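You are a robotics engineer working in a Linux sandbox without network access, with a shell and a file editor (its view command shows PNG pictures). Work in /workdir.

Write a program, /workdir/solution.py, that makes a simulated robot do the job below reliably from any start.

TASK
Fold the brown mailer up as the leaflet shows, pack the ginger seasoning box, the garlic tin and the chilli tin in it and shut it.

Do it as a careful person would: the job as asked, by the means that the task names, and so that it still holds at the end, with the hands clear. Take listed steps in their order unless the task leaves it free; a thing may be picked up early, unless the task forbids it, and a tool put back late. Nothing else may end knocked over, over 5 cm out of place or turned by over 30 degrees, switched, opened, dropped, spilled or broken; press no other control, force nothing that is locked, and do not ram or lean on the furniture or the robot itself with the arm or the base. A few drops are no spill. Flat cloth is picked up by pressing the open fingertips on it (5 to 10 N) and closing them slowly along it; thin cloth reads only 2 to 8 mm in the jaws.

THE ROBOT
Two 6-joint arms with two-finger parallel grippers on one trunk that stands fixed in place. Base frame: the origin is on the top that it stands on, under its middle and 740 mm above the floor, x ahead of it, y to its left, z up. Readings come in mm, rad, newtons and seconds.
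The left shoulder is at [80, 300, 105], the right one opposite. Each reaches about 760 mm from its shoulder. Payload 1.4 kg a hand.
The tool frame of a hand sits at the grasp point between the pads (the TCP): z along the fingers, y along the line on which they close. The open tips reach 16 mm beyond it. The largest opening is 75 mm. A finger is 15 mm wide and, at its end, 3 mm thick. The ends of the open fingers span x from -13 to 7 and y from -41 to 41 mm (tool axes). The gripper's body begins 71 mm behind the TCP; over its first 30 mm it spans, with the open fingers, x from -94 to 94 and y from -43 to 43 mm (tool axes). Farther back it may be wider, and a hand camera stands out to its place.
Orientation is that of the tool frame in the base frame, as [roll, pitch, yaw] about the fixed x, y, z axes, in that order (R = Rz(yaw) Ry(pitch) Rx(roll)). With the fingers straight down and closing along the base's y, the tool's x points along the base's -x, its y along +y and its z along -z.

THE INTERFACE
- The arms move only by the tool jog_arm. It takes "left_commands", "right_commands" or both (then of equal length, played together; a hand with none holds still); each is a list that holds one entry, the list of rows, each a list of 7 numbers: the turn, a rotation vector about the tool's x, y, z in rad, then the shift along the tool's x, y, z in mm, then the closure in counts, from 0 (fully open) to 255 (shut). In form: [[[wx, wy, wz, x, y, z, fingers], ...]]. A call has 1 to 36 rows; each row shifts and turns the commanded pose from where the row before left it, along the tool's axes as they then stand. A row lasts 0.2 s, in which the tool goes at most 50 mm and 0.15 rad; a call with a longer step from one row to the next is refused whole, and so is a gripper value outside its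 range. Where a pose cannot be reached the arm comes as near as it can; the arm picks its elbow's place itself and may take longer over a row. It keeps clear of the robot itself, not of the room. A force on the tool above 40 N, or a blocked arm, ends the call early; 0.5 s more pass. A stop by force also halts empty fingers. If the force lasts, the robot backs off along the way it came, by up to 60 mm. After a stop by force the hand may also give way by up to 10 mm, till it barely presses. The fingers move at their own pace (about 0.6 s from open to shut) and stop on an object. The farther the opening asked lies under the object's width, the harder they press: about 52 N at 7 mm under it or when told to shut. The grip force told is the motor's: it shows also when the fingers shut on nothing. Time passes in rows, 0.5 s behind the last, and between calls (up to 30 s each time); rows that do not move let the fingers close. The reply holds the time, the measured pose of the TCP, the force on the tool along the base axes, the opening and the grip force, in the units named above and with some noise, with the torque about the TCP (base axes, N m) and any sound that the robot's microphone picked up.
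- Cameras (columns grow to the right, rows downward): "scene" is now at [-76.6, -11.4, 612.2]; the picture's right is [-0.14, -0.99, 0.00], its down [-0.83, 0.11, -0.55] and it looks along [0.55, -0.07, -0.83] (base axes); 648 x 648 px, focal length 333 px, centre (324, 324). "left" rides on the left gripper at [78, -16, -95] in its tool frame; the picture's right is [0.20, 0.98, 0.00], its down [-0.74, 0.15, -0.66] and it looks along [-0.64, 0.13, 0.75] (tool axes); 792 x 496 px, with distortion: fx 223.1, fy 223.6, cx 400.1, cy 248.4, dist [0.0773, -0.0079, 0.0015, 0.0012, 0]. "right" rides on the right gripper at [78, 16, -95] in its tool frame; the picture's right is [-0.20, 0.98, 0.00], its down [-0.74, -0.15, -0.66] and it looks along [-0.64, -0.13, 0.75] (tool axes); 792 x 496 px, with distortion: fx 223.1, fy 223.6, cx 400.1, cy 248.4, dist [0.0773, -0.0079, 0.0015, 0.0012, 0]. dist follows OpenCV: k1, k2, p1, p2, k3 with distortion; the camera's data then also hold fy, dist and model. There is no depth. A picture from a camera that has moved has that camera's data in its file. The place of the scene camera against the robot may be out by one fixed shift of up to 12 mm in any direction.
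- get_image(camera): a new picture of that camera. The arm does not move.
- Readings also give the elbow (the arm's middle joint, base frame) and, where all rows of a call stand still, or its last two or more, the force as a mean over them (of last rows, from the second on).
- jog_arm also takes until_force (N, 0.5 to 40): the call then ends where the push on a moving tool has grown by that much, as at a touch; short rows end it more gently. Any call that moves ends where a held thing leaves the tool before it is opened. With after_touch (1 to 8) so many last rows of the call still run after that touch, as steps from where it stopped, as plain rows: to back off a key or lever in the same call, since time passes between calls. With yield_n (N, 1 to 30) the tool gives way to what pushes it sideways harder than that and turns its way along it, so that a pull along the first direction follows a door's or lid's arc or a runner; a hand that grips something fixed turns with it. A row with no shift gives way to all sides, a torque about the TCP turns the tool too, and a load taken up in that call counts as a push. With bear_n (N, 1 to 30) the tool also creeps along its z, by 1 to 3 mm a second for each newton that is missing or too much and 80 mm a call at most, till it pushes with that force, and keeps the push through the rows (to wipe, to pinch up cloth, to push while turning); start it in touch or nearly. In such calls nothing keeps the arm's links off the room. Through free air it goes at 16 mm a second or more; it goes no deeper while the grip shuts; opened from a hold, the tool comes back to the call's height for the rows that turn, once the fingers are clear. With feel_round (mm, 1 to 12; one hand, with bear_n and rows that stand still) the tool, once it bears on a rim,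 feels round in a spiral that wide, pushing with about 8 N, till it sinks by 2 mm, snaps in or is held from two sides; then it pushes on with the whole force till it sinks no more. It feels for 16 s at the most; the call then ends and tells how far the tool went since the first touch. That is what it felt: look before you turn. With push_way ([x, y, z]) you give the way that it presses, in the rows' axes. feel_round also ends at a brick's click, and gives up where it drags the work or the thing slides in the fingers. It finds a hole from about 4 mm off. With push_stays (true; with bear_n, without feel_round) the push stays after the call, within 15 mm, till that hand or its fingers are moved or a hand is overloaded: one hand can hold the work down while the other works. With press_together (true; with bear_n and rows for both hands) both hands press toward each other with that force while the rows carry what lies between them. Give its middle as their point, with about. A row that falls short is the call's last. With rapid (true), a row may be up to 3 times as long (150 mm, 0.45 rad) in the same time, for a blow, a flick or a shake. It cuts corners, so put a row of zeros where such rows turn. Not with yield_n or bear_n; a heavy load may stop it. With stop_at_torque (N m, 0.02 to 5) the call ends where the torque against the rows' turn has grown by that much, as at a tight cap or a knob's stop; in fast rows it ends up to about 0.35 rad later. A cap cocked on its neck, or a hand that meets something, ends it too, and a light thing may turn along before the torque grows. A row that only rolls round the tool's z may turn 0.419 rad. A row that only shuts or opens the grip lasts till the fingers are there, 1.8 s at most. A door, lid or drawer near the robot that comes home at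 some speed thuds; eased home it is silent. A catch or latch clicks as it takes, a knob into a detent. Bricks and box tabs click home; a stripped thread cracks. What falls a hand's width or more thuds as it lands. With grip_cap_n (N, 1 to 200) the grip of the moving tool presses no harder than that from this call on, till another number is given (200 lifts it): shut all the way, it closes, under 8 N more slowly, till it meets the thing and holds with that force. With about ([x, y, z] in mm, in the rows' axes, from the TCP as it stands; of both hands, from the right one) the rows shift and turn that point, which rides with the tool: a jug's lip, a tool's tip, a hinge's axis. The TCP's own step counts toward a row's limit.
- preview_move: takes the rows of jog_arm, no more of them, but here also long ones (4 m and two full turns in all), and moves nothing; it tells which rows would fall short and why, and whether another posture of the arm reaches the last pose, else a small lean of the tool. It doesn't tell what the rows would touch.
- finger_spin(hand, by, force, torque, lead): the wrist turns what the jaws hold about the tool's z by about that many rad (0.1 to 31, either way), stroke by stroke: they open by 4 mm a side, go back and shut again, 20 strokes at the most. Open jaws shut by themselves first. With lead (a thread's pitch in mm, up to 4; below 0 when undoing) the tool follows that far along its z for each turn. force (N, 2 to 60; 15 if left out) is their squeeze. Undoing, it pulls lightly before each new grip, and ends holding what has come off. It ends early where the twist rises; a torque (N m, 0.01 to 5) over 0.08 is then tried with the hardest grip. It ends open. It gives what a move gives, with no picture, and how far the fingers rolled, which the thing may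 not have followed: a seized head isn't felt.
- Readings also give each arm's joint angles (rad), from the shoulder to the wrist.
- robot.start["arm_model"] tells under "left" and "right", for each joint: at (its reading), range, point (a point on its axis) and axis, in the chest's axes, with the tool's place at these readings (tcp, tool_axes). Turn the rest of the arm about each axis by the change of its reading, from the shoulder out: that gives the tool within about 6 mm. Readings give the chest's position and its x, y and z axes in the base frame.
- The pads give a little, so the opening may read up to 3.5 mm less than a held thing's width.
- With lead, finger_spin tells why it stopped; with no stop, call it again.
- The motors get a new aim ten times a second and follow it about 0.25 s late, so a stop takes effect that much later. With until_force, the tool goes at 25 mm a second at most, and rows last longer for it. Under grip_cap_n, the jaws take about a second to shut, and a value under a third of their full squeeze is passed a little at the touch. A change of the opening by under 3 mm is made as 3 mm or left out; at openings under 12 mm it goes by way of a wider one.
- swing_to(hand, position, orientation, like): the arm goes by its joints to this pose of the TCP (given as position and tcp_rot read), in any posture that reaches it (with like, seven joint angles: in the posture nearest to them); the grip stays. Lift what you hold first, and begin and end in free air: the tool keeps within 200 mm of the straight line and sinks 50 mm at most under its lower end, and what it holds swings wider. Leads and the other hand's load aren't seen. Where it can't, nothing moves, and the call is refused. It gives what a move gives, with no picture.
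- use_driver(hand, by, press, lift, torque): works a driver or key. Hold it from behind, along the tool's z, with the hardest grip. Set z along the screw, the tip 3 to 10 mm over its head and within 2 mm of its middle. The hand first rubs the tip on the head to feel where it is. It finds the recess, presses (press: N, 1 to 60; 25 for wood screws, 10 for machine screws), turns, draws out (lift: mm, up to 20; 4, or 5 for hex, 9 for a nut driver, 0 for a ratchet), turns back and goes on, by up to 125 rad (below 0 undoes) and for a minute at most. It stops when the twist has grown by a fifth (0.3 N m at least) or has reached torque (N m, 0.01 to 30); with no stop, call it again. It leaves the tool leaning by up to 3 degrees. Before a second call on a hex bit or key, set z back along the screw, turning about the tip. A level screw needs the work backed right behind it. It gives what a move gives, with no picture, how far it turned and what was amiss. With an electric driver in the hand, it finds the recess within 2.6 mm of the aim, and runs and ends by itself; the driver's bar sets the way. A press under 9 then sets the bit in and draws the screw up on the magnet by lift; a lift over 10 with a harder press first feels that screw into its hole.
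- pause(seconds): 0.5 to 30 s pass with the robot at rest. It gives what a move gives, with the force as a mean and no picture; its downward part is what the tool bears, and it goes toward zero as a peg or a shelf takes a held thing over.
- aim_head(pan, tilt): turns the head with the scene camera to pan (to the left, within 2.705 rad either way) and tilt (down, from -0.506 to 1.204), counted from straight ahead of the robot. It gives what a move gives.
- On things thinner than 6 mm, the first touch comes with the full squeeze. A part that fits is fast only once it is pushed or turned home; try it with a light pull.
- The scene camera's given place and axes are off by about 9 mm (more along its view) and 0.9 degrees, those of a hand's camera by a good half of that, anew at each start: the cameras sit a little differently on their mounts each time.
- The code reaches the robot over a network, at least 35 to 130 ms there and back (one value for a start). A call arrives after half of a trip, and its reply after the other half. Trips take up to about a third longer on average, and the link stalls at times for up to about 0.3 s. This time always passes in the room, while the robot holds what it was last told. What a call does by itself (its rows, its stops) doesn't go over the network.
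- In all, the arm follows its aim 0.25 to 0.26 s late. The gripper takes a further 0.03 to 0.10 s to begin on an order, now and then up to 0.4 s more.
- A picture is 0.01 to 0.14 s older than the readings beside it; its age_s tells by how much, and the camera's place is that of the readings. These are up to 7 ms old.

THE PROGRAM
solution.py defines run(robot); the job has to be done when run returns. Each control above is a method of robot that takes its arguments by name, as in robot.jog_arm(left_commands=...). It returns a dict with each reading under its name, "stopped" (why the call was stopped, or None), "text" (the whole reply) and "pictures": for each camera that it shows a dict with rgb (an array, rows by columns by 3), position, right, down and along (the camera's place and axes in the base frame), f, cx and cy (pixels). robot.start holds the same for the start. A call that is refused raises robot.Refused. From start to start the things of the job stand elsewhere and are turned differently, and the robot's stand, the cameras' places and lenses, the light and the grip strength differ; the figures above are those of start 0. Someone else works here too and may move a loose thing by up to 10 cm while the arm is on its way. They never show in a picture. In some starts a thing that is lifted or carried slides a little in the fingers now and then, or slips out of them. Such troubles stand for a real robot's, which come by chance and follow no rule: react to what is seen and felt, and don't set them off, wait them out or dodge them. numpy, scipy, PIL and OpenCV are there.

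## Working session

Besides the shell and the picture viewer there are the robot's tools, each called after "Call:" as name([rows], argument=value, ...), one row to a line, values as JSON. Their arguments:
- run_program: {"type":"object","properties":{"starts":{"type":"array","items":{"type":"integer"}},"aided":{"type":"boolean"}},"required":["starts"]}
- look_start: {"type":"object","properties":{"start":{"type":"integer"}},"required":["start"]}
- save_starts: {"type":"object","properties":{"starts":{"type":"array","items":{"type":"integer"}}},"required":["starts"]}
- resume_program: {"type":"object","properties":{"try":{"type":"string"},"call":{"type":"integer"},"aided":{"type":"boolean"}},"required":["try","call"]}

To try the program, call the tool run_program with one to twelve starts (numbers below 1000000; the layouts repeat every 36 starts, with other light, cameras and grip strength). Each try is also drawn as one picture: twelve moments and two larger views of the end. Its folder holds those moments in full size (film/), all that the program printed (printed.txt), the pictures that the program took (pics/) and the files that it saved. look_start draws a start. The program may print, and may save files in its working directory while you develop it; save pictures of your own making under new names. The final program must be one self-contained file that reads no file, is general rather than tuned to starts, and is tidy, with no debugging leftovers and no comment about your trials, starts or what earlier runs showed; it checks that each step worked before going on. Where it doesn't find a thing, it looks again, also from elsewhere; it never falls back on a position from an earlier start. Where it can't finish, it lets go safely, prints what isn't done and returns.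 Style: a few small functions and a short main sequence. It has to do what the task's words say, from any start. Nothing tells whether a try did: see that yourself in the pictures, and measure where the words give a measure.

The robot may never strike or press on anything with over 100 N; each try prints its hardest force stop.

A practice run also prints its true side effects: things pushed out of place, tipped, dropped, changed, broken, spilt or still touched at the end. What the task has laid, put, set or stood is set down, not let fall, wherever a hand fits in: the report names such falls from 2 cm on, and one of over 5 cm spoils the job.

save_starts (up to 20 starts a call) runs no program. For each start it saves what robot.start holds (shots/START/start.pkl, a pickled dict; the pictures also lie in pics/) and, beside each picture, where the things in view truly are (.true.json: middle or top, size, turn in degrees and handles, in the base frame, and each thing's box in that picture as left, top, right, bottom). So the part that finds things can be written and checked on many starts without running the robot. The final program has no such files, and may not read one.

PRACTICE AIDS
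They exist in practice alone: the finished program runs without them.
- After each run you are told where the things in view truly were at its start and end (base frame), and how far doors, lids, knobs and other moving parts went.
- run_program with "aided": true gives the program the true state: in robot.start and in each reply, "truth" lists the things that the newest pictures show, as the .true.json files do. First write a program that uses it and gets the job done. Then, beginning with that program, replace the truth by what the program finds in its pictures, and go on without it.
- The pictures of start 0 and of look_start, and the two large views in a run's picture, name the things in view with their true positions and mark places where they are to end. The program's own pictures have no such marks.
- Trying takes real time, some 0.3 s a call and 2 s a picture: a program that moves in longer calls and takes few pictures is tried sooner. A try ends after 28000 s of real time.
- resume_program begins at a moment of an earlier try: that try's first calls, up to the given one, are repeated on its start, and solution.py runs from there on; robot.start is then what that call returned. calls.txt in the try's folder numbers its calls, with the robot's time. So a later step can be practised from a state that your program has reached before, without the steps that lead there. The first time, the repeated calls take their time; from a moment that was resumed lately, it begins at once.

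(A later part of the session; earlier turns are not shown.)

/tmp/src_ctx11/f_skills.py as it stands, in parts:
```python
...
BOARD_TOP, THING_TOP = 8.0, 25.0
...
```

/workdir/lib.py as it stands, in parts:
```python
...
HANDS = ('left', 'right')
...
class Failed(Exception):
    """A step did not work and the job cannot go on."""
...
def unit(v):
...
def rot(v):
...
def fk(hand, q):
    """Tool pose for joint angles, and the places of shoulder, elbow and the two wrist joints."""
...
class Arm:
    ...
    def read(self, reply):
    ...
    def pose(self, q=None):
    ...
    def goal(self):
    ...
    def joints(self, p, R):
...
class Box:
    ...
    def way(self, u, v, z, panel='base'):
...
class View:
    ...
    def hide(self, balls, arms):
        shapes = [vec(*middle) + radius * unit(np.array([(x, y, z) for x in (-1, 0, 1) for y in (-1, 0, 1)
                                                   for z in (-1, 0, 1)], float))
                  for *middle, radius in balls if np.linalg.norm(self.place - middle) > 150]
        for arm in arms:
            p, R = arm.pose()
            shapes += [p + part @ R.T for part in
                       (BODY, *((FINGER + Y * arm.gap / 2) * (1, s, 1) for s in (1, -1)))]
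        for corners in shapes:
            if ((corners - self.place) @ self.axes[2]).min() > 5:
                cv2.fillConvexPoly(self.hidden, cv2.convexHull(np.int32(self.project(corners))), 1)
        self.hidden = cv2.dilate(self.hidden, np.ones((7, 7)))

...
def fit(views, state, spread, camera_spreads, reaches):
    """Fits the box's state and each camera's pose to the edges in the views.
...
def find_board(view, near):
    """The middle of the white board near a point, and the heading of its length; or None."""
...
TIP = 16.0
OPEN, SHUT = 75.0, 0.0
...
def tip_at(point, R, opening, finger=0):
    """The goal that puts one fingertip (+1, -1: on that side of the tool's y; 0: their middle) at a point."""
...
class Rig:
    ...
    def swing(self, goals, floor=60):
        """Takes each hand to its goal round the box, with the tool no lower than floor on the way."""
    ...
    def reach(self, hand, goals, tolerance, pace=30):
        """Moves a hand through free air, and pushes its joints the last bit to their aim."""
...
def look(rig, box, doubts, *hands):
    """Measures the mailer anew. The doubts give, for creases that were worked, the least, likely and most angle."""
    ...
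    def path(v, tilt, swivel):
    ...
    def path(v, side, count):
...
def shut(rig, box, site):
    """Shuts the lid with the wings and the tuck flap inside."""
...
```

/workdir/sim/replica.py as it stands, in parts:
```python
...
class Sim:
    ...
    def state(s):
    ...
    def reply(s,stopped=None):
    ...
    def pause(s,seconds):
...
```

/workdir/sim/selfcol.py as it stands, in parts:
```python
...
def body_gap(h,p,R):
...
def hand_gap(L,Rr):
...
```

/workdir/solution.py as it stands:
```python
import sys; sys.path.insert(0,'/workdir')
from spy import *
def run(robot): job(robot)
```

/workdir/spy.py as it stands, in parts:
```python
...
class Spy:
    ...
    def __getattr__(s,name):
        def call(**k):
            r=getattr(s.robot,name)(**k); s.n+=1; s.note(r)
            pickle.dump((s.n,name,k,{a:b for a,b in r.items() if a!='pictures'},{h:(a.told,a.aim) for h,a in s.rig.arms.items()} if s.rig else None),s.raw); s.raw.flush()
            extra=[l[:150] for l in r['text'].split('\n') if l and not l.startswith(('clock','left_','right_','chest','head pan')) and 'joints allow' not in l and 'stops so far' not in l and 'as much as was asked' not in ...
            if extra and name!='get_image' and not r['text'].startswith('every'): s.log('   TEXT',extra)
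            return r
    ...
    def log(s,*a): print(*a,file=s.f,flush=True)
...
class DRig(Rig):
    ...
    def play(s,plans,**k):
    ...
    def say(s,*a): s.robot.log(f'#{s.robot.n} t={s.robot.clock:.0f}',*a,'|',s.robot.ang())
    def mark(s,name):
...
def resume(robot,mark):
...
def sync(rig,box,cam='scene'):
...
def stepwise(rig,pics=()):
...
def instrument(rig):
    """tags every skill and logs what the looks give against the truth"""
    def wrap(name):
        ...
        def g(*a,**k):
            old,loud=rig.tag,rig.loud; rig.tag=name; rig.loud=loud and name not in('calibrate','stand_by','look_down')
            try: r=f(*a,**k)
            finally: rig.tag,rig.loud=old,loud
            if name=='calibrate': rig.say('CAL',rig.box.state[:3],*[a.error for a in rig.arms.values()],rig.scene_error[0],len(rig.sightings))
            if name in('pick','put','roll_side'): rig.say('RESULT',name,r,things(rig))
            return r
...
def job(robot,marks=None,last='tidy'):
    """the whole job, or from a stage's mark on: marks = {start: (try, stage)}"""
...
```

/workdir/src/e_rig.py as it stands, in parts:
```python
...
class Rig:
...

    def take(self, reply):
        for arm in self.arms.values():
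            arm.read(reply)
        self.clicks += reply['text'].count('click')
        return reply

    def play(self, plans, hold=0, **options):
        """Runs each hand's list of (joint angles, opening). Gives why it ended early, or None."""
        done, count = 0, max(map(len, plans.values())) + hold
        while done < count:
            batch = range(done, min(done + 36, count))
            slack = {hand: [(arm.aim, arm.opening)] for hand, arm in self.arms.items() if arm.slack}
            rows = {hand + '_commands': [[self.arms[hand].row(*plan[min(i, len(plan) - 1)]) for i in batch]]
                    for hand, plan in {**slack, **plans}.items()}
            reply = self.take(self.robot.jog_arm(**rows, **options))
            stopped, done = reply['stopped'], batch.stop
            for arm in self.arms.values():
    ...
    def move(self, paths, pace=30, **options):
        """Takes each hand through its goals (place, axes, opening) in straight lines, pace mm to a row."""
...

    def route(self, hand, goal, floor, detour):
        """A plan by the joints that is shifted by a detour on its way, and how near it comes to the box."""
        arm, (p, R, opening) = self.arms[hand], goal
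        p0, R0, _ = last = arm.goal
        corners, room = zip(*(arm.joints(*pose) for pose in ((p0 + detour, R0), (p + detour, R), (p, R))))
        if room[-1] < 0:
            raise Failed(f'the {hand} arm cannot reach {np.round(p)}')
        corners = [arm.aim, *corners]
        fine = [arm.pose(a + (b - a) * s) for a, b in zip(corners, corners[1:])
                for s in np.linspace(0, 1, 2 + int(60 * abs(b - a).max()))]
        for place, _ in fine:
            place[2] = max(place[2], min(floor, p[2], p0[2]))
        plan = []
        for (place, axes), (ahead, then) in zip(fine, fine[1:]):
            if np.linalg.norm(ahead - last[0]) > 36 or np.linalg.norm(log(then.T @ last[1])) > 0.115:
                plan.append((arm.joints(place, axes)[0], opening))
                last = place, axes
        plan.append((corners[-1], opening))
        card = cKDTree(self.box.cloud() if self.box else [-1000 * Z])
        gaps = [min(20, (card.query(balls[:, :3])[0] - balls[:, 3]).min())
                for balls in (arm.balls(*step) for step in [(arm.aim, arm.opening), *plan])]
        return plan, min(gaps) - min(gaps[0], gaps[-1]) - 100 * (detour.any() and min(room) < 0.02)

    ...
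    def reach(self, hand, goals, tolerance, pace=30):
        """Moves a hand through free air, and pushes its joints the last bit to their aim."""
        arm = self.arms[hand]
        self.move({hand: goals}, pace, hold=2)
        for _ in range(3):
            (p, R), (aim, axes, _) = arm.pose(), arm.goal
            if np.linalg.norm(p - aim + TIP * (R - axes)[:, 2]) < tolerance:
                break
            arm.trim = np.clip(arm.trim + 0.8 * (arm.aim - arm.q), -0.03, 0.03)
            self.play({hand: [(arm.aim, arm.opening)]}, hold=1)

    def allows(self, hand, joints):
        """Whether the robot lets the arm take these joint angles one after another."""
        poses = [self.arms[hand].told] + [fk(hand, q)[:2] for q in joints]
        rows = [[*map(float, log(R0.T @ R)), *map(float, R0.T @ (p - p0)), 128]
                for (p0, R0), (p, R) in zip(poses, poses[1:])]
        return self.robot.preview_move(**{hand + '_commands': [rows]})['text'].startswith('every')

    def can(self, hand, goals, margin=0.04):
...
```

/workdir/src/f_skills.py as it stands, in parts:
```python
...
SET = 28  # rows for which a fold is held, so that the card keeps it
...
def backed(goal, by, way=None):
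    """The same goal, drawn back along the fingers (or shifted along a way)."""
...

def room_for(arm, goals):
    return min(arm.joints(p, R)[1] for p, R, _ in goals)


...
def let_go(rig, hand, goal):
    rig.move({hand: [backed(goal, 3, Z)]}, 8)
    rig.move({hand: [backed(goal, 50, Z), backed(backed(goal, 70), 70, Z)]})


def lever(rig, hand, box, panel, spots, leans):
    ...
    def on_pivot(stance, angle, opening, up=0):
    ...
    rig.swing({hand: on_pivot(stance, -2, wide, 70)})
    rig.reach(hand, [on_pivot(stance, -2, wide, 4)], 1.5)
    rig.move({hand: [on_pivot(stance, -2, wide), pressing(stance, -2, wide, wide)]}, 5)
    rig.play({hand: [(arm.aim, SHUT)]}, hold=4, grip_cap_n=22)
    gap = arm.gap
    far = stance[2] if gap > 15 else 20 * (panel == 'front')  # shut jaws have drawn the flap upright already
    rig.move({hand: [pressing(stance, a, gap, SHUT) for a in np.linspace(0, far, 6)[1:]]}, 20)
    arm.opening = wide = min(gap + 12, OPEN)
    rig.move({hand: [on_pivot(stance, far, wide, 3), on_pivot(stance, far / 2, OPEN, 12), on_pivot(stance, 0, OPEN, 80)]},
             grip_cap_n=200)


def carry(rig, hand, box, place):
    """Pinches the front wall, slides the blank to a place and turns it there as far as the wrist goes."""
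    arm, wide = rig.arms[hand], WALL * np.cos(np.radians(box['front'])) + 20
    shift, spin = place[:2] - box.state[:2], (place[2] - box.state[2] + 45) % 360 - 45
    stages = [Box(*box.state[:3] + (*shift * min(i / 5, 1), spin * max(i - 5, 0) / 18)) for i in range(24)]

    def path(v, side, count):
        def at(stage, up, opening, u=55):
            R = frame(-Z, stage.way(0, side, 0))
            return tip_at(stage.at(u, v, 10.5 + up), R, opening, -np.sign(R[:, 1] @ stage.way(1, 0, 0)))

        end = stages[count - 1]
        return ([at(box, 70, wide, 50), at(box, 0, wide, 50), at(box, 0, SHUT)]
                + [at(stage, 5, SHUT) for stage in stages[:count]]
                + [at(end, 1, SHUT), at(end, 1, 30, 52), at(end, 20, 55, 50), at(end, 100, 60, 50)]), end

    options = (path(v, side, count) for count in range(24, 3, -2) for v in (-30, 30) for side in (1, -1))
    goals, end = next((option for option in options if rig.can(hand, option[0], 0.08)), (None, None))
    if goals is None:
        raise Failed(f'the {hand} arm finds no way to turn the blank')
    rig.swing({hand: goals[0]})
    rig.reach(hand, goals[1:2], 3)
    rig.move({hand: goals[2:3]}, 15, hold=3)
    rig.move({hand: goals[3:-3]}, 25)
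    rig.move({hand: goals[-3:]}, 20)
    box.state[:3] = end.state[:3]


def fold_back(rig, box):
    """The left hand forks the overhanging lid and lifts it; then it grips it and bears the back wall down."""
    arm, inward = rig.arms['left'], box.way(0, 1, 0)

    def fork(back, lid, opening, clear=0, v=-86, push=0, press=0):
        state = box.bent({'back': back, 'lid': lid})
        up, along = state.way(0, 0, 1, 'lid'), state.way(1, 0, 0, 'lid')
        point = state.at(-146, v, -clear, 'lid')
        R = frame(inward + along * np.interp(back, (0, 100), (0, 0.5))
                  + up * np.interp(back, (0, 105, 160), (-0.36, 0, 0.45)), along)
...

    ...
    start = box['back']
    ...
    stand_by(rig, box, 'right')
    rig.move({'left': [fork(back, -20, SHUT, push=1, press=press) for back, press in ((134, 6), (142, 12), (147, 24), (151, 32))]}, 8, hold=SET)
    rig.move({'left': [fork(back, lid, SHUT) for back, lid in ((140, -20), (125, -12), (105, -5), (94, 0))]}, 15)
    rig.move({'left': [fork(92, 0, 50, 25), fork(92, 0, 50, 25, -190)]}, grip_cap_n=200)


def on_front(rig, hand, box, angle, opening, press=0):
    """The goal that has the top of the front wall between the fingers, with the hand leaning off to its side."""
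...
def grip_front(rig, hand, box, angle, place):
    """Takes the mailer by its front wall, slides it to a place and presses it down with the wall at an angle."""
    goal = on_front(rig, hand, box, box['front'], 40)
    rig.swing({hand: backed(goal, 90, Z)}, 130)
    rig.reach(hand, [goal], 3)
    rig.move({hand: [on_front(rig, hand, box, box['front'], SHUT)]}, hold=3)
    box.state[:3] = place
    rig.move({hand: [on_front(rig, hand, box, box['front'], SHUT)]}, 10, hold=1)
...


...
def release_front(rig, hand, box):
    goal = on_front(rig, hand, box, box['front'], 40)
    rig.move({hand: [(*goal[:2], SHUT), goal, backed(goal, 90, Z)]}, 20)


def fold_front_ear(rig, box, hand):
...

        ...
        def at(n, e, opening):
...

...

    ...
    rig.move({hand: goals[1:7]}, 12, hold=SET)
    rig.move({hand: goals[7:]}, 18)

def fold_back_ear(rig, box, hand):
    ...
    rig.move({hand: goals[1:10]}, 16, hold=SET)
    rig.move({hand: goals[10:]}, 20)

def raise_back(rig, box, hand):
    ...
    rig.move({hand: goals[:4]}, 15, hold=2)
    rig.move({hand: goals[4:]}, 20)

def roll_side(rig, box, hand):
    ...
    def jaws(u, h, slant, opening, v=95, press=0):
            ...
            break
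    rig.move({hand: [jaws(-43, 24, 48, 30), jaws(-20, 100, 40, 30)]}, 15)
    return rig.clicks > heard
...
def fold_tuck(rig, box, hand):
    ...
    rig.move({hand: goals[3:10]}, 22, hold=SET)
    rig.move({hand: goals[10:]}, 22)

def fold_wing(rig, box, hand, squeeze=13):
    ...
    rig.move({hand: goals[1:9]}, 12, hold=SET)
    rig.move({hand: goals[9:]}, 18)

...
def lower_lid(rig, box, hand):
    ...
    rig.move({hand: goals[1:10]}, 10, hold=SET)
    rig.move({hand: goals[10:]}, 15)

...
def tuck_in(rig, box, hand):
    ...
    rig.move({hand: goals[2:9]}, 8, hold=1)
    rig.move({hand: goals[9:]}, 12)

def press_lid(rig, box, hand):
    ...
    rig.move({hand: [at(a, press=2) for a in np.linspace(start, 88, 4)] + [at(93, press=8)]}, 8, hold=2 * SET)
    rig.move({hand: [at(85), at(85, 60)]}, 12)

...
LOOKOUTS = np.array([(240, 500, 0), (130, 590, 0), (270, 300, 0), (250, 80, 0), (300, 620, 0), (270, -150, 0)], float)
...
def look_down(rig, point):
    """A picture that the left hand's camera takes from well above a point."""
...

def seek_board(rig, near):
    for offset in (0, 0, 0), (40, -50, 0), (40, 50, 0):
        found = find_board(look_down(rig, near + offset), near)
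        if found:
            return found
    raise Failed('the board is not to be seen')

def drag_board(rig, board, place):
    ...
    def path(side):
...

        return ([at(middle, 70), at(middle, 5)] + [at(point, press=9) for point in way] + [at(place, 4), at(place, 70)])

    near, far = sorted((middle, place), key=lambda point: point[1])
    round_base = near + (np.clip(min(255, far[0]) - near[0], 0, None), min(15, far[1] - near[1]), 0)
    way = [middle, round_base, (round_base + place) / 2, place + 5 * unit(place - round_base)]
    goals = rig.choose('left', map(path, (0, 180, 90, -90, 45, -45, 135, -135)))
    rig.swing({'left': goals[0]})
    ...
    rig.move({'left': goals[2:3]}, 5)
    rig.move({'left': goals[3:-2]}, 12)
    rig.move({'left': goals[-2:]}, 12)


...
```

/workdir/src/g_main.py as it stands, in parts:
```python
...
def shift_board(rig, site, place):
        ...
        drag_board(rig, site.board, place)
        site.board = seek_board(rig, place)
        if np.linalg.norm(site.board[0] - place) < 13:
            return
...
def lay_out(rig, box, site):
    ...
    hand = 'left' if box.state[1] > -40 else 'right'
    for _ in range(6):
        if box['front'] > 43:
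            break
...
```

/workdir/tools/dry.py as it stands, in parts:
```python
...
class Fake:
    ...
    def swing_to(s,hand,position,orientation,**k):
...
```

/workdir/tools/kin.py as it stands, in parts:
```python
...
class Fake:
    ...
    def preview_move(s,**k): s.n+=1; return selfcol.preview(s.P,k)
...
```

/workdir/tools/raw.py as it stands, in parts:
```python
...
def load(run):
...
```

```bash
cd /workdir && cat runs/045_start20/solution.py | tail -45; grep -v TEXT runs/045_start20/log.txt | tail -12 | cut -c1-230; ls runs/045_start20; cat tools/kin.py | head -80
```

```text
import sys; sys.path.insert(0,'/workdir')
from spy import *
@guarded
def run(robot):
    rig=resume(robot,f'/workdir/runs/043_start20/mark_rolled.pkl'); box=rig.box; sync(rig,box)
    def step(tag,f,*a):
        rig.tag=tag; r=f(rig,box,*a); return r
    def see(h,n=None): stand_by(rig,box,h); sync(rig,box,h); sync(rig,box); n and rig.mark(n)
    box['front']=89; rig.tag='rel'; release_front(rig,'right',box); see('right')
    rig.tag='grip'; grip_front(rig,'left',box,89,(280,0,180)); sync(rig,box)
    ok=step('roll',roll_side,'right'); see('right'); rig.say('clicks',rig.clicks)
    if not ok and not getattr(lib,'DRY',0): return
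    release_front(rig,'left',box); see('left','latched')
    for name in GOODS:
        def locate(cam):
            if cam=='scene': rig.aim_head(vec(248,478,0))
            rig.view(cam)
            if getattr(lib,'DRY',0): return {'ginger':vec(297,403,8),'garlic':vec(248,478,8),'chilli':vec(199,553,8)}[name],33
            t=[v for k,v in rig.robot.truth.items() if name in k][0]
            return vec(*t['centre'][:2],8),t['yaw']
        rig.tag='pick'; ok=pick(rig,name,locate); rig.aim_head(box.middle); rig.tag='put'; held=put(rig,box,name); rig.view('left'); see('left')
        rig.say(name,ok,held,[(v['centre'],v['yaw'],v['tilt']) for k,v in rig.robot.truth.items() if name in k])
    rig.mark('packed')
    for h in ('left','right'):
        o=OTHER[h]; rig.tag='grip'; grip_front(rig,o,box,89,(275,-10*SIDE[h],180)); sync(rig,box)
        if h=='left': step('tuck',fold_tuck,h); see(h)
        for i in range(2):
            step('wing',fold_wing,h); see(h)
            if box['wing'+SIGN[h]]>92: break
        release_front(rig,o,box); see(o,'wing'+h)
    step('lower',lower_lid,'left'); see('left','lowered')
    if box['lid']<30 and not getattr(lib,'DRY',0): return
    if getattr(lib,'DRY',0): box['lid']=42; box['tuck']=58
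    back=step('brace',brace,'right'); sync(rig,box); stepwise(rig); step('tuckin',tuck_in,'left'); del rig.move; see('left','tucked')
    rig.move({'right':back}); see('right')
    step('press',press_lid,'left'); see('left','shut'); rig.robot.pause(seconds=10); sync(rig,box); rig.say('end')
#397 wing R(366,-167,113) e(1,-2,0) F(-1,0,0) g0  | T(272,13,2)180 fr=90 ba=91 li=-6 tu?63 fe+?90 be+?90 ou+=90 to+=87 in+=92 fe-?90 be-?90 ou-=90 to-=90 in-=90 wi-=96
#399 wing R(333,-40,113) e(3,-3,-3) F(-1,-5,-2) g13  | T(277,18,2)183 fr=90 ba=91 li=-2 tu=64 fe+?90 be+?90 ou+=90 to+=87 in+=92 wi+=164 fe-?90 be-?90 ou-=90 to-=89 in-=90 wi-?96
#400 wing R(311,-146,118) e(4,-1,0) F(-1,0,-1) g68  | T(276,17,2)183 fr=90 ba=91 li=-4 tu?64 fe+?90 be+?90 ou+=90 to+=87 in+=92 wi+=94 fe-?90 be-?90 ou-=90 to-=89 in-=90 wi-=96
#401 wing R(243,-257,156) e(1,-1,1) F(1,0,0) g75  | T(276,17,2)183 fr=90 ba=91 li=-4 tu=60 fe+?90 be+?90 ou+=90 to+=87 in+=92 wi+?94 fe-?90 be-?90 ou-=90 to-=89 in-=90 wi-=96
#404 wing L(220,60,130) e(2,-4,0) F(-2,2,-2) g40  | T(276,17,2)183 fr=90 ba=91 li=-4 tu=60 fe+?90 be+?90 ou+?90 to+=87 in+=92 wi+=94 fe-?90 be-?90 ou-=90 to-=89 in-=90 wi-=96
#405 wing L(243,282,154) e(1,-2,0) F(-2,1,-2) g75  | T(276,17,2)183 fr?90 ba?91 li=-4 tu=60 fe+?90 be+?90 ou+=90 to+=87 in+=92 wi+=94 fe-?90 be-?90 ou-=90 to-=89 in-=90 wi-=96
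#407 t=841 MARK wingright | T(276,17,2)183 fr?90 ba?91 li=-4 tu=60 fe+?90 be+?90 ou+=90 to+=87 in+=92 wi+=94 fe-?90 be-?90 ou-=90 to-=89 in-=90 wi-=96
#409 lower L(365,40,221) e(0,-1,0) F(-2,1,-2) g0  | T(276,17,2)183 fr?90 ba=91 li=-4 tu=60 fe+?90 be+?90 ou+=90 to+=87 in+=92 wi+=94 fe-?90 be-?90 ou-=90 to-=89 in-=90 wi-=96
#411 lower L(246,32,94) e(-1,-2,2) F(1,0,2) g0  | T(192,-1,2)204 fr=90 ba=91 li=9 tu=69 fe+?90 be+?90 ou+?90 to+=87 in+=92 wi+=94 fe-?90 be-?90 ou-=90 to-=89 in-=90 wi-=96
#412 lower L(289,33,191) e(3,-3,0) F(-1,0,-1) g0  | T(191,-1,2)205 fr?90 ba=91 li=2 tu=69 fe+?90 be+?90 ou+=90 to+=87 in+=92 wi+=94 fe-?90 be-?90 ou-=90 to-=89 in-=90 wi-=96
#413 lower L(242,283,155) e(0,-1,1) F(0,0,0) g75  | T(191,-1,2)205 fr?90 ba?91 li=2 tu=69 fe+?90 be+?90 ou+=90 to+=87 in+=92 wi+=94 fe-?90 be-?90 ou-=90 to-=89 in-=90 wi-=96
#415 t=858 MARK lowered | T(191,-1,2)205 fr?90 ba?91 li=2 tu=69 fe+?90 be+?90 ou+=90 to+=87 in+=92 wi+=94 fe-?90 be-?90 ou-=90 to-=89 in-=90 wi-=96
calls.txt
film
film.png
log.txt
mark_latched.pkl
mark_lowered.pkl
mark_packed.pkl
mark_wingleft.pkl
mark_wingright.pkl
pics
printed.txt
raw.pkl
solution.py
v
"""whole job on an ideal robot with ideal vision: kin.py layouts...  (records the swept poses)"""
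import sys,os,pickle,time,traceback
sys.path.insert(0,'/workdir'); sys.path.insert(0,'/workdir/sim')
import lib
from lib import *
import selfcol
np.set_printoptions(precision=1,suppress=True,linewidth=200)
L=pickle.load(open('/workdir/sim/layouts.pkl','rb'))
W=SimpleNamespace()
class Fake:
    class Refused(Exception): pass
    def __init__(s,S):
        s.start=pickle.load(open(f'/workdir/shots/{S}/start.pkl','rb')); s.t=0; s.n=0
        s.P={h:[np.array(s.start[h+'_position']),Rotation.from_euler('xyz',s.start[h+'_tcp_rot']).as_matrix(),75] for h in HANDS}
    def out(s,text=''):
        r=dict(text=text,stopped=None,clock=s.t); s.n+=1
        for h,(p,R,g) in s.P.items():
            r[h+'_position']=list(p); r[h+'_tcp_rot']=list(Rotation.from_matrix(R).as_euler('xyz')); r[h+'_wrist_force']=[0,0,0]
            r[h+'_finger_gap']=max(g,49 if h=='left' and W.tag[-1] in('pick','put') else 58 if W.tag[-1]=='lever' else 0)
        return r
    def jog_arm(s,**k):
        s.t+=0.7; R={h:k.get(h+'_commands',[[]])[0] for h in HANDS}
        for i in range(max(map(len,R.values()))):
            s.t+=.2
            for h in HANDS:
                if not R[h]: continue
                row=R[h][i]; assert np.linalg.norm(row[:3])<0.15 and np.linalg.norm(row[3:6])<50,('long row',row)
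                p,A,g=s.P[h]; p=p+A@row[3:6]; A=A@rot(row[:3]); g=75*(1-row[6]/255); s.P[h]=[p,A,g]
                W.poses.append((W.tag[1:],h,p,A,g,W.rig.box.state.copy() if W.rig.box else None))
                if i%2==0:
                    b=selfcol.body_gap(h,p,A)
                    if b<W.worst.get((W.tag[-1],h),8): W.worst[W.tag[-1],h]=b
            if i%2==0:
                b=selfcol.hand_gap(s.P['left'][:2],s.P['right'][:2])
                if b<W.worst.get((W.tag[-1],'both'),8): W.worst[W.tag[-1],'both']=b
        return s.out('click' if W.tag[-1]=='roll_side' else '')
    def preview_move(s,**k): s.n+=1; return selfcol.preview(s.P,k)
    def __getattr__(s,n): return lambda **k:s.out()
def tagged(name):
    f=getattr(lib,name)
    def g(*a,**k):
        W.tag=W.tag+(name,); old=W.tag[:-1]
        r=f(*a,**k); W.tag=old
        if name=='drag_board': W.shift=W.shift+a[2]-a[1][0]
        return r
    setattr(lib,name,g)
for n in 'get_ready make_room lay_out raise_walls roll_sides pack fold_flaps shut tidy calibrate lever carry fold_back grip_front slide_front release_front fold_front_ear fold_back_ear raise_back roll_side fold_tuck fold_wing lower_lid brace tuck_in press_lid pick put drag_board push_right hold let_go look_down stand_by'.split():
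    if hasattr(lib,n): tagged(n)
def thing(n): return [x for k,x in W.T.items() if n in k][0]
def view(s,c): W.rig=s; s.robot.n+=1; W.pics+=1; return SimpleNamespace(camera=c,place=np.zeros(3),axes=np.eye(3))
Rig.view=view
_init=Rig.__init__
def init(s,r): _init(s,r); W.rig=s
Rig.__init__=init
lib.fit=lambda views,state,*a:(state,1,300)
lib.adjust=lambda *a:0
lib.measure=lambda views,box,*a:(box.state,1)
lib.find_blank=lambda v:Box(*W.T['brown mailer']['centre'][:2],(W.T['brown mailer']['yaw']+90)%360-180)
lib.find_table_edge=lambda v:min((335,385,435),key=lambda e:abs(e-W.edge))
def goods(v,n,floor=8):
    p=vec(*thing(n)['centre'][:2],0)+W.shift+floor*Z
    return None if v.camera=='scene' and p[1]>400 else (p,thing('ginger')['yaw'])
lib.find_goods=goods
lib.find_board=lambda v,near:(vec(*thing('garlic')['centre'][:2],8)+W.shift,thing('ginger')['yaw']+90)
def go(S):
    W.T=L[S]['T']; W.edge=L[S]['edge']; W.tag=('',); W.shift=np.zeros(3); W.poses=[]; W.worst={}; W.pics=0
    f=Fake(S); t=time.time(); print(S,end=' ')
    try: lib.run(f)
    except Exception: print(traceback.format_exc()[-900:])
    print('   ',W.tag[1:],'sim',round(f.t),'calls',f.n,'pics',W.pics,'cpu',round(time.time()-t),{k:round(v) for k,v in W.worst.items()},flush=True)
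if __name__=='__main__':
    for S in sys.argv[1:]:
        go(int(S)); pickle.dump(W.poses,open(f'/tmp/poses{S}.pkl','wb'))
```

```bash
cd /workdir && cp -r src /tmp/src_ctx12
python3 - <<'E'
import re
p='/workdir/src/e_rig.py'; s=open(p).read()
s=s.replace('''    def take(self, reply):
        for arm in self.arms.values():
            arm.read(reply)
        self.clicks += reply['text'].count('click')
        return reply
''','''    def take(self, reply):
        for arm in self.arms.values():
            arm.read(reply)
        self.clicks += reply['text'].count('click')
        return reply

    def recover(self, reply):
        """After a stop the robot aims near where it is; a swing on the spot makes that aim known."""
        for hand, arm in self.arms.items():
            arm.told, arm.slack = arm.reading, True
            try:
                self.robot.swing_to(hand=hand, position=reply[hand + '_position'],
                                    orientation=reply[hand + '_tcp_rot'], like=reply[hand + '_joint angles'])
            except self.robot.Refused:
                pass
''')
s=s.replace('''            for arm in self.arms.values():
                arm.slack = bool(stopped)
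                if stopped:
                    arm.told = arm.reading
            if stopped and''','''            for arm in self.arms.values():
                arm.slack = False
            if stopped:
                self.recover(reply)
            if stopped and''')
s=s.replace('''    def route(self, hand''','''    def leave(self, hand, goals, pace=30, **options):
        """Takes a hand away from the work, and goes on more slowly after a stop."""
        for slower in (1, 2, 3):
            if not self.move({hand: goals}, pace / slower, **options):
                return
        raise Failed(f'the {hand} hand is caught')

    def route(self, hand''')
s=s.replace('''        poses = [self.arms[hand].told] + [fk(hand, q)[:2] for q in joints]
''','''        arm = self.arms[hand]
        lead_in = np.linspace(arm.aim, joints[0], 2 + int(abs(joints[0] - arm.aim).max() / 1.3))[1:-1]
        poses = [arm.told] + [fk(hand, q)[:2] for q in (*lead_in, *joints)]
''')
s=s.replace('''        return self.robot.preview_move(**{hand + '_commands': [rows]})['text'].startswith('every')
''','''        short = re.search(r'short: row [\\d, ]*?(\\d+) \\(', self.robot.preview_move(**{hand + '_commands': [rows]})['text'])
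        return not short or int(short[1]) <= len(lead_in)
''')
open(p,'w').write(s)
E
grep -n "def preview" -A22 sim/selfcol.py; grep -rhoE "would fall short: [^']*" runs/0[0-4]*/log.txt runs/0[0-4]*/printed.txt 2>/dev/null | sed -E 's/[0-9]+(, [0-9]+)*/N/g' | cut -c1-110 | sort | uniq -c | sort -rn | head
```

```text
17:def preview(P,k,margin=5):
18-    P={h:tuple(P[h][:2]) for h in HANDS}
19-    for h in HANDS:
20-        for row in k.get(h+'_commands',[[]])[0]:
21-            p,R=P[h]; P[h]=(p+R@row[3:6],R@rot(row[:3]))
22-            if body_gap(h,*P[h])<margin or hand_gap(P['left'],P['right'])<margin: return dict(text='short')
23-    return dict(text='every row')
     81 would fall short: row N (row N: joint N at its end (N is at the shoulder); s
     50 would fall short: row N (row N: joint N at its end (N is at 
     49 would fall short: row N (row N: joint N at its end (N is at the shou
     42 would fall short: row N (row N: joint N at its end (N is at the shoulder); short by 
     33 would fall short: row N (row N: joint N at its end (N is at the shoulder
     30 would fall short: row N (row N: joint N at its end (N is at the shoulder); short by N.N mm 
     14 would fall short: row N (row N: joint N at its end (N is at the shoulder); short
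     10 would fall short: row N (row N: joint N at its end (
      6 would fall short: row N (row N: joint N at i
      3 would fall short: row N (row N: joint N at its end (N is at the 
```

```bash
cd /workdir && python3 - <<'E'
import pickle,glob,re,collections,sys
import lib
c=collections.Counter(); ex={}
for f in glob.glob('runs/0[2-4]*/raw.pkl'):
    with open(f,'rb') as h:
        while True:
            try: x=pickle.load(h)
            except Exception: break
            n,name,k,r=x[:4]
            if name=='preview_move':
                t=r['text']; key=re.sub(r'[\d.,\- ]+',' ',t)[:200]; c[key]+=1; ex[key]=t
for k,v in c.most_common(12): print(v,ex[k][:400].replace('\n',' | '))
s=pickle.load(open('shots/0/start.pkl','rb')); print([k for k in s if 'joint' in k])
E
```

```text
664 every row is in reach
322 left hand would fall short: row 1, 2, 3, 4, 5, 6, 7, 8, 9, 10, 11, 12, 13, 14, 15 (row 1: joint 6 at its end (1 is at the shoulder); short by 70.0 mm and 3.002 rad; another posture of the arm reaches the last pose)
1 left hand would fall short: row 2, 3, 4, 5, 6, 7, 8, 9, 10, 11 (row 2: the arm would meet the other arm; short by 9.0 mm and 0.0 rad; another posture of the arm reaches the last pose)
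['left_joint angles', 'right_joint angles']
```

```bash
cd /workdir && python3 - <<'E'
p='/workdir/sim/selfcol.py'; s=open(p).read()
s=s.replace('''        for row in k.get(h+'_commands',[[]])[0]:
            p,R=P[h]; P[h]=(p+R@row[3:6],R@rot(row[:3]))
            if body_gap(h,*P[h])<margin or hand_gap(P['left'],P['right'])<margin: return dict(text='short')
    return dict(text='every row')''','''        rows=k.get(h+'_commands',[[]])[0]; assert len(rows)<=36,len(rows)
        for i,row in enumerate(rows):
            p,R=P[h]; P[h]=(p+R@row[3:6],R@rot(row[:3]))
            if body_gap(h,*P[h])<margin or hand_gap(P['left'],P['right'])<margin: bad.append(str(i+1))
    return dict(text='hand would fall short: row '+', '.join(bad)+' (row' if bad else 'every row')''').replace("    P={h:tuple(P[h][:2]) for h in HANDS}\n","    P={h:tuple(P[h][:2]) for h in HANDS}; bad=[]\n")
open(p,'w').write(s)

p='/workdir/src/f_skills.py'; s=open(p).read()
s=s.replace('''    rig.move({hand: [backed(goal, 3, Z)]}, 8)
    rig.move({hand: [backed(goal, 50, Z), backed(backed(goal, 70), 70, Z)]})
''','''    rig.leave(hand, [backed(goal, 3, Z)], 8)
    rig.leave(hand, [backed(goal, 50, Z), backed(backed(goal, 70), 70, Z)])
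''')
s=s.replace('''    rig.move({hand: [on_pivot(stance, far, wide, 3), on_pivot(stance, far / 2, OPEN, 12), on_pivot(stance, 0, OPEN, 80)]},
             grip_cap_n=200)
''','''    rig.leave(hand, [on_pivot(stance, far, wide, 3)], 14, grip_cap_n=200)
    rig.leave(hand, [on_pivot(stance, far / 2, OPEN, 12), on_pivot(stance, 0, OPEN, 80)])
''')
s=s.replace('''    rig.move({hand: goals[-3:]}, 20)
    box.state[:3] = end.state[:3]''','''    rig.leave(hand, goals[-3:], 20)
    box.state[:3] = end.state[:3]''')
s=s.replace('''    rig.move({'left': [fork(back, -20, SHUT, push=1, press=press) for back, press in ((134, 6), (142, 12), (147, 24), (151, 32))]}, 8, hold=SET)
    rig.move({'left': [fork(back, lid, SHUT) for back, lid in ((140, -20), (125, -12), (105, -5), (94, 0))]}, 15)
    rig.move({'left': [fork(92, 0, 50, 25), fork(92, 0, 50, 25, -190)]}, grip_cap_n=200)
''','''    rig.move({'left': [fork(134, -20, SHUT, push=1, press=6), fork(142, -20, SHUT, push=1, press=12)]}, 8)
    for press in range(15, 38, 3):
        rig.move({'left': [fork(148, -20, SHUT, push=1, press=press)]}, 3, hold=1)
        p, R = arm.pose()
        if (p + TIP * R[:, 2])[2] < 40 or np.linalg.norm(arm.force) > 32:
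            break
    rig.play({'left': [(arm.aim, SHUT)]}, hold=SET)
    rig.leave('left', [fork(back, lid, SHUT) for back, lid in ((140, -20), (125, -12), (105, -5), (94, 0))], 15)
    rig.leave('left', [fork(92, 0, 50, 25), fork(92, 0, 50, 25, -190)], grip_cap_n=200)
''')
s=s.replace('''    goal = on_front(rig, hand, box, box['front'], 40)
    rig.swing({hand: backed(goal, 90, Z)}, 130)
    rig.reach(hand, [goal], 3)
''','''    goal = on_front(rig, hand, box, box['front'], 40)
    over = backed(goal, 40, box.way(1, 0, 0, 'front'))
    rig.swing({hand: backed(over, 55, Z)}, 130)
    rig.reach(hand, [over, goal], 3)
''')
s=s.replace('''    rig.move({hand: [(*goal[:2], SHUT), goal, backed(goal, 90, Z)]}, 20)
''','''    rig.leave(hand, [(*goal[:2], SHUT), goal, backed(backed(goal, 40, box.way(0.4, 0, 1)), 0, Z), backed(goal, 90, Z)], 20)
'''.replace("backed(backed(goal, 40, box.way(0.4, 0, 1)), 0, Z)","backed(goal, 40, box.way(0.3, 0, 1))"))
s=s.replace('''    rig.move({hand: goals[7:]}, 18)''','''    rig.leave(hand, goals[7:], 18)''')
s=s.replace('''    rig.move({hand: goals[10:]}, 20)''','''    rig.leave(hand, goals[10:], 20)''')
s=s.replace('''    rig.move({hand: goals[4:]}, 20)''','''    rig.leave(hand, goals[4:], 20)''')
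s=s.replace('''    rig.move({hand: [jaws(-43, 24, 48, 30), jaws(-20, 100, 40, 30)]}, 15)''','''    rig.leave(hand, [jaws(-43, 24, 48, 30), jaws(-20, 100, 40, 30)], 15)''')
s=s.replace('''    rig.move({hand: goals[10:]}, 22)''','''    rig.leave(hand, goals[10:], 22)''')
s=s.replace('''    rig.move({hand: goals[9:]}, 18)''','''    rig.leave(hand, goals[9:], 18)''')
s=s.replace('''    rig.move({hand: goals[10:]}, 15)''','''    rig.leave(hand, goals[10:], 15)''')
s=s.replace('''    rig.move({hand: goals[9:]}, 12)''','''    rig.leave(hand, goals[9:], 12)''')
s=s.replace('''    rig.move({hand: [at(85), at(85, 60)]}, 12)''','''    rig.leave(hand, [at(85), at(85, 60)], 12)''')
s=s.replace('''def seek_board(rig, near):
    for offset in (0, 0, 0), (40, -50, 0), (40, 50, 0):
        found = find_board(look_down(rig, near + offset), near)
        if found:
            return found
''','''def seek_board(rig, *places):
    """Looks for the board where it is likely to lie, then all over the table."""
    for near in (*places, places[0] + (40, -50, 0), *LOOKOUTS):
        found = find_board(look_down(rig, near), near)
        if found:
            return found
''')
s=s.replace('''        return ([at(middle, 70), at(middle, 5)] + [at(point, press=9) for point in way] + [at(place, 4), at(place, 70)])
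''','''        return ([at(middle, 70), at(middle, 5)] + [at(point, press=17) for point in way] + [at(place, 70)])
''')
s=s.replace('''    way = [middle, round_base, (round_base + place) / 2, place + 5 * unit(place - round_base)]
''','''    way = [middle, round_base, (round_base + place) / 2, place]
''')
s=s.replace('''    rig.move({'left': goals[3:-2]}, 12)
    rig.move({'left': goals[-2:]}, 12)
''','''    rig.move({'left': goals[3:-1]}, 12, hold=1)
    for _ in range(2):
        rig.move({'left': [backed(arm.goal, 1, (place - tips(arm)) * (1, 1, 0))]}, 8, hold=1)
    eased = tip_at(tips(arm) * (1, 1, 0) + BOARD_TOP * Z, goals[0][1], OPEN)
    rig.leave('left', [eased, backed(eased, 70, Z)], 12)
''')
s=s.replace('''        p, R = arm.pose()
        if (p + TIP * R[:, 2])[2] < 40 or''','''        if tips(arm)[2] < 40 or''')
s=s.replace('''def room_for(arm, goals):
    return min(arm.joints(p, R)[1] for p, R, _ in goals)
''','''def tips(arm):
    """Where the middle between the fingertips is."""
    p, R = arm.pose()
    return p + TIP * R[:, 2]
''')
open(p,'w').write(s)

p='/workdir/src/g_main.py'; s=open(p).read()
s=s.replace('''        site.board = seek_board(rig, place)
        if np.linalg.norm(site.board[0] - place) < 13:''','''        site.board = seek_board(rig, tips(rig.arms['left']) * (1, 1, 0), site.board[0])
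        if np.linalg.norm(site.board[0] - place) < 16:''')
s=s.replace('''    for _ in range(6):
        if box['front'] > 43:''','''    for _ in range(9):
        if box['front'] > 43:''')
open(p,'w').write(s)

p='/workdir/spy.py'; s=open(p).read()
s=s.replace("and not r['text'].startswith('every'): s.log('   TEXT',extra)","and not r['text'].startswith('every') and 'joint 6' not in r['text']: s.log('   TEXT',extra)")
s=s.replace('''            try: r=f(*a,**k)
            finally: rig.tag,rig.loud=old,loud''','''            if name in('fold_back','fold_front_ear') and START%2: lib.SET=110
            try: r=f(*a,**k)
            finally: rig.tag,rig.loud,lib.SET=old,loud,28''')
open(p,'w').write(s)
p='/workdir/tools/kin.py'; s=open(p).read()
s=s.replace("r[h+'_wrist_force']=[0,0,0]","r[h+'_wrist_force']=[0,0,0]; r[h+'_joint angles']=[0]*7")
open(p,'w').write(s)
E
grep -n room_for src/*.py; python3 tools/build.py; (python3 tools/kin.py 0 1 6 14 20 23 > /tmp/k1.txt & python3 tools/kin.py 3 7 16 21 24 32 33 > /tmp/k2.txt; wait); cat /tmp/k1.txt /tmp/k2.txt
```

```text
0 The mailer is folded, packed and shut.
    () sim 846 calls 569 pics 94 cpu 20 {}
1 The mailer is folded, packed and shut.
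    () sim 845 calls 566 pics 94 cpu 17 {}
6 The mailer is folded, packed and shut.
    () sim 840 calls 569 pics 94 cpu 22 {}
14 The mailer is folded, packed and shut.
    () sim 856 calls 574 pics 96 cpu 17 {}
20 The mailer is folded, packed and shut.
    () sim 777 calls 509 pics 87 cpu 19 {}
23 The mailer is folded, packed and shut.
    () sim 789 calls 515 pics 87 cpu 19 {('grip_front', 'left'): 3}
3 The mailer is folded, packed and shut.
    () sim 785 calls 511 pics 87 cpu 17 {}
7 The mailer is folded, packed and shut.
    () sim 788 calls 516 pics 87 cpu 15 {}
16 The mailer is folded, packed and shut.
    () sim 838 calls 573 pics 94 cpu 23 {('hold', 'right'): 7}
21 The mailer is folded, packed and shut.
    () sim 770 calls 504 pics 86 cpu 16 {}
24 The mailer is folded, packed and shut.
    () sim 858 calls 577 pics 96 cpu 18 {}
32 The mailer is folded, packed and shut.
    () sim 855 calls 573 pics 96 cpu 18 {}
33 The mailer is folded, packed and shut.
    () sim 795 calls 514 pics 87 cpu 14 {}
```

```bash
cd /workdir && cat > solution.py <<'E'
import sys; sys.path.insert(0,'/workdir')
from spy import *
@guarded
def closing(robot):
    rig=resume(robot,'/workdir/runs/045_start20/mark_wingright.pkl'); box=rig.box; rig.scene_error=np.zeros(3),np.eye(3); sync(rig,box)
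    view=rig.view('scene'); place,axes=view.place,view.axes
    rig.say(fit([view],box.state,np.zeros(19),(9,0.9),(20,10,6,4,3))[1]); rig.scene_error=view.place-place,view.axes@axes.T
    instrument(rig); stepwise(rig,range(1,60))
    try: lib.shut(rig,box,None); rig.mark('shut'); rig.robot.pause(seconds=10); look(rig,box,{},'left','right')
    except Failed as why: rig.say('FAILED',why); rig.mark('failed')
def run(robot):
    closing(robot) if START==20 else job(robot)
E
```

```text
(no output)
```

Call:
resume_program(try="045_start20", call=407, aided=true)

```text
start 20: the program ran to its end; ended at 1064 s after 102 calls; force stops 0; side effects: none; picture: runs/047_start20/film.png
truly, at the start (base frame, mm): brown mailer middle [246.0, 115.0, 2.0], turned 105.0 degrees; ginger seasoning box middle [297.0, 403.0, 17.0], turned 33.0 degrees; brown mailer inside top [243.0, 114.0, 3.0], turned 105.0 degrees; garlic tin middle [248.0, 478.0, 17.0], turned 33.0 degrees; chilli tin middle [199.0, 553.0, 17.0], turned 33.0 degrees; brown mailer right front ear middle [300.0, 253.0, 2.0], turned to -0.0 degrees (shut 90.0, open 0.0); brown mailer front wall middle [331.0, 137.0, 2.0], turned to 0.0 degrees (shut 90.0, open 0.0); brown mailer right outer wall middle [213.0, 241.0, 2.0], turned to -0.0 degrees (shut 90.0, open 0.0); brown mailer right wall top middle [204.0, 274.0, 2.0], turned to 0.0 degrees (shut 90.0, open 0.0); brown mailer right inner wall middle [196.0, 307.0, 2.0], turned to 0.0 degrees (shut 90.0, open 0.0); white prep board middle [248.0, 478.0, 4.0], turned 33.0 degrees; brown mailer left inner wall middle [297.0, -78.0, 2.0], turned to 0.0 degrees (shut 90.0, open 0.0); brown mailer left wall top middle [288.0, -44.0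, 2.0], turned to 0.0 degrees (shut 90.0, open 0.0); brown mailer left front ear middle [361.0, 21.0, 2.0], turned to -0.0 degrees (shut 90.0, open 0.0); brown mailer right back ear middle [132.0, 209.0, 2.0], turned to 0.0 degrees (shut 90.0, open 0.0); brown mailer left outer wall middle [280.0, -11.0, 2.0], turned to -0.0 degrees (shut 90.0, open 0.0)
truly, at the end (base frame, mm): brown mailer middle [276.0, 17.0, 2.0], turned -87.0 degrees; ginger seasoning box middle [275.0, 17.0, 12.0], turned 3.0 degrees; brown mailer inside top [280.0, 17.0, 3.0], turned -87.0 degrees; garlic tin middle [281.0, -38.0, 12.0], turned -96.0 degrees; chilli tin middle [274.0, 68.0, 12.0], turned -113.0 degrees; brown mailer left lid wing middle [303.0, 103.0, 120.0], turned to 95.9 degrees (shut 90.0, open 0.0); brown mailer left wall top middle [272.0, 112.0, 65.0], turned to 89.4 degrees (shut 90.0, open 0.0); brown mailer right lid wing middle [312.0, -67.0, 120.0], turned to 94.2 degrees (shut 90.0, open 0.0); brown mailer right wall top middle [281.0, -78.0, 65.0], turned to 87.2 degrees (shut 90.0, open 0.0); brown mailer left outer wall middle [271.0, 115.0, 33.0], turned to 89.6 degrees (shut 90.0, open 0.0); brown mailer left inner wall middle [272.0, 108.0, 34.0], turned to 90.0 degrees (shut 90.0, open 0.0); brown mailer right outer wall middle [281.0, -82.0, 33.0], turned to 89.6 degrees (shut 90.0, open 0.0); brown mailer right inner wall middle [281.0, -74.0, 34.0], turned to 92.1 degrees (shut 90.0, open 0.0); white prep board middle [251.0, 480.0, 4.0], turned 34.0 degrees; brown mailer tuck flap middle [303.0, 18.0, 183.0], turned to 70.9 degrees (shut 90.0, open 0.0); brown mailer lid middle [331.0, 19.0, 119.0], turned to -0.4 degrees (shut 90.0, open 0.0)
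truly, parts that move: brown mailer right front ear turns from 90 (shut) to 0 (open) degrees: -0 at the start, -0 to 90 on the way, 89.5 at the end; brown mailer front wall turns from 90 (shut) to 0 (open) degrees: 0 at the start, 0 to 89.9 on the way, 89.7 at the end; brown mailer right outer wall turns from 90 (shut) to 0 (open) degrees: -0 at the start, -0 to 90.4 on the way, 89.6 at the end; brown mailer right wall top turns from 90 (shut) to 0 (open) degrees: 0 at the start, -0.3 to 98.9 on the way, 87.2 at the end; brown mailer right inner wall turns from 90 (shut) to 0 (open) degrees: 0 at the start, 0 to 109.2 on the way, 92.1 at the end; brown mailer left inner wall turns from 90 (shut) to 0 (open) degrees: 0 at the start, 0 to 90 on the way, 90 at the end; brown mailer left wall top turns from 90 (shut) to 0 (open) degrees: 0 at the start, 0 to 89.7 on the way, 89.4 at the end; brown mailer left front ear turns from 90 (shut) to 0 (open) degrees: -0 at the start, -0 to -0 on the way, -0 at the end
```

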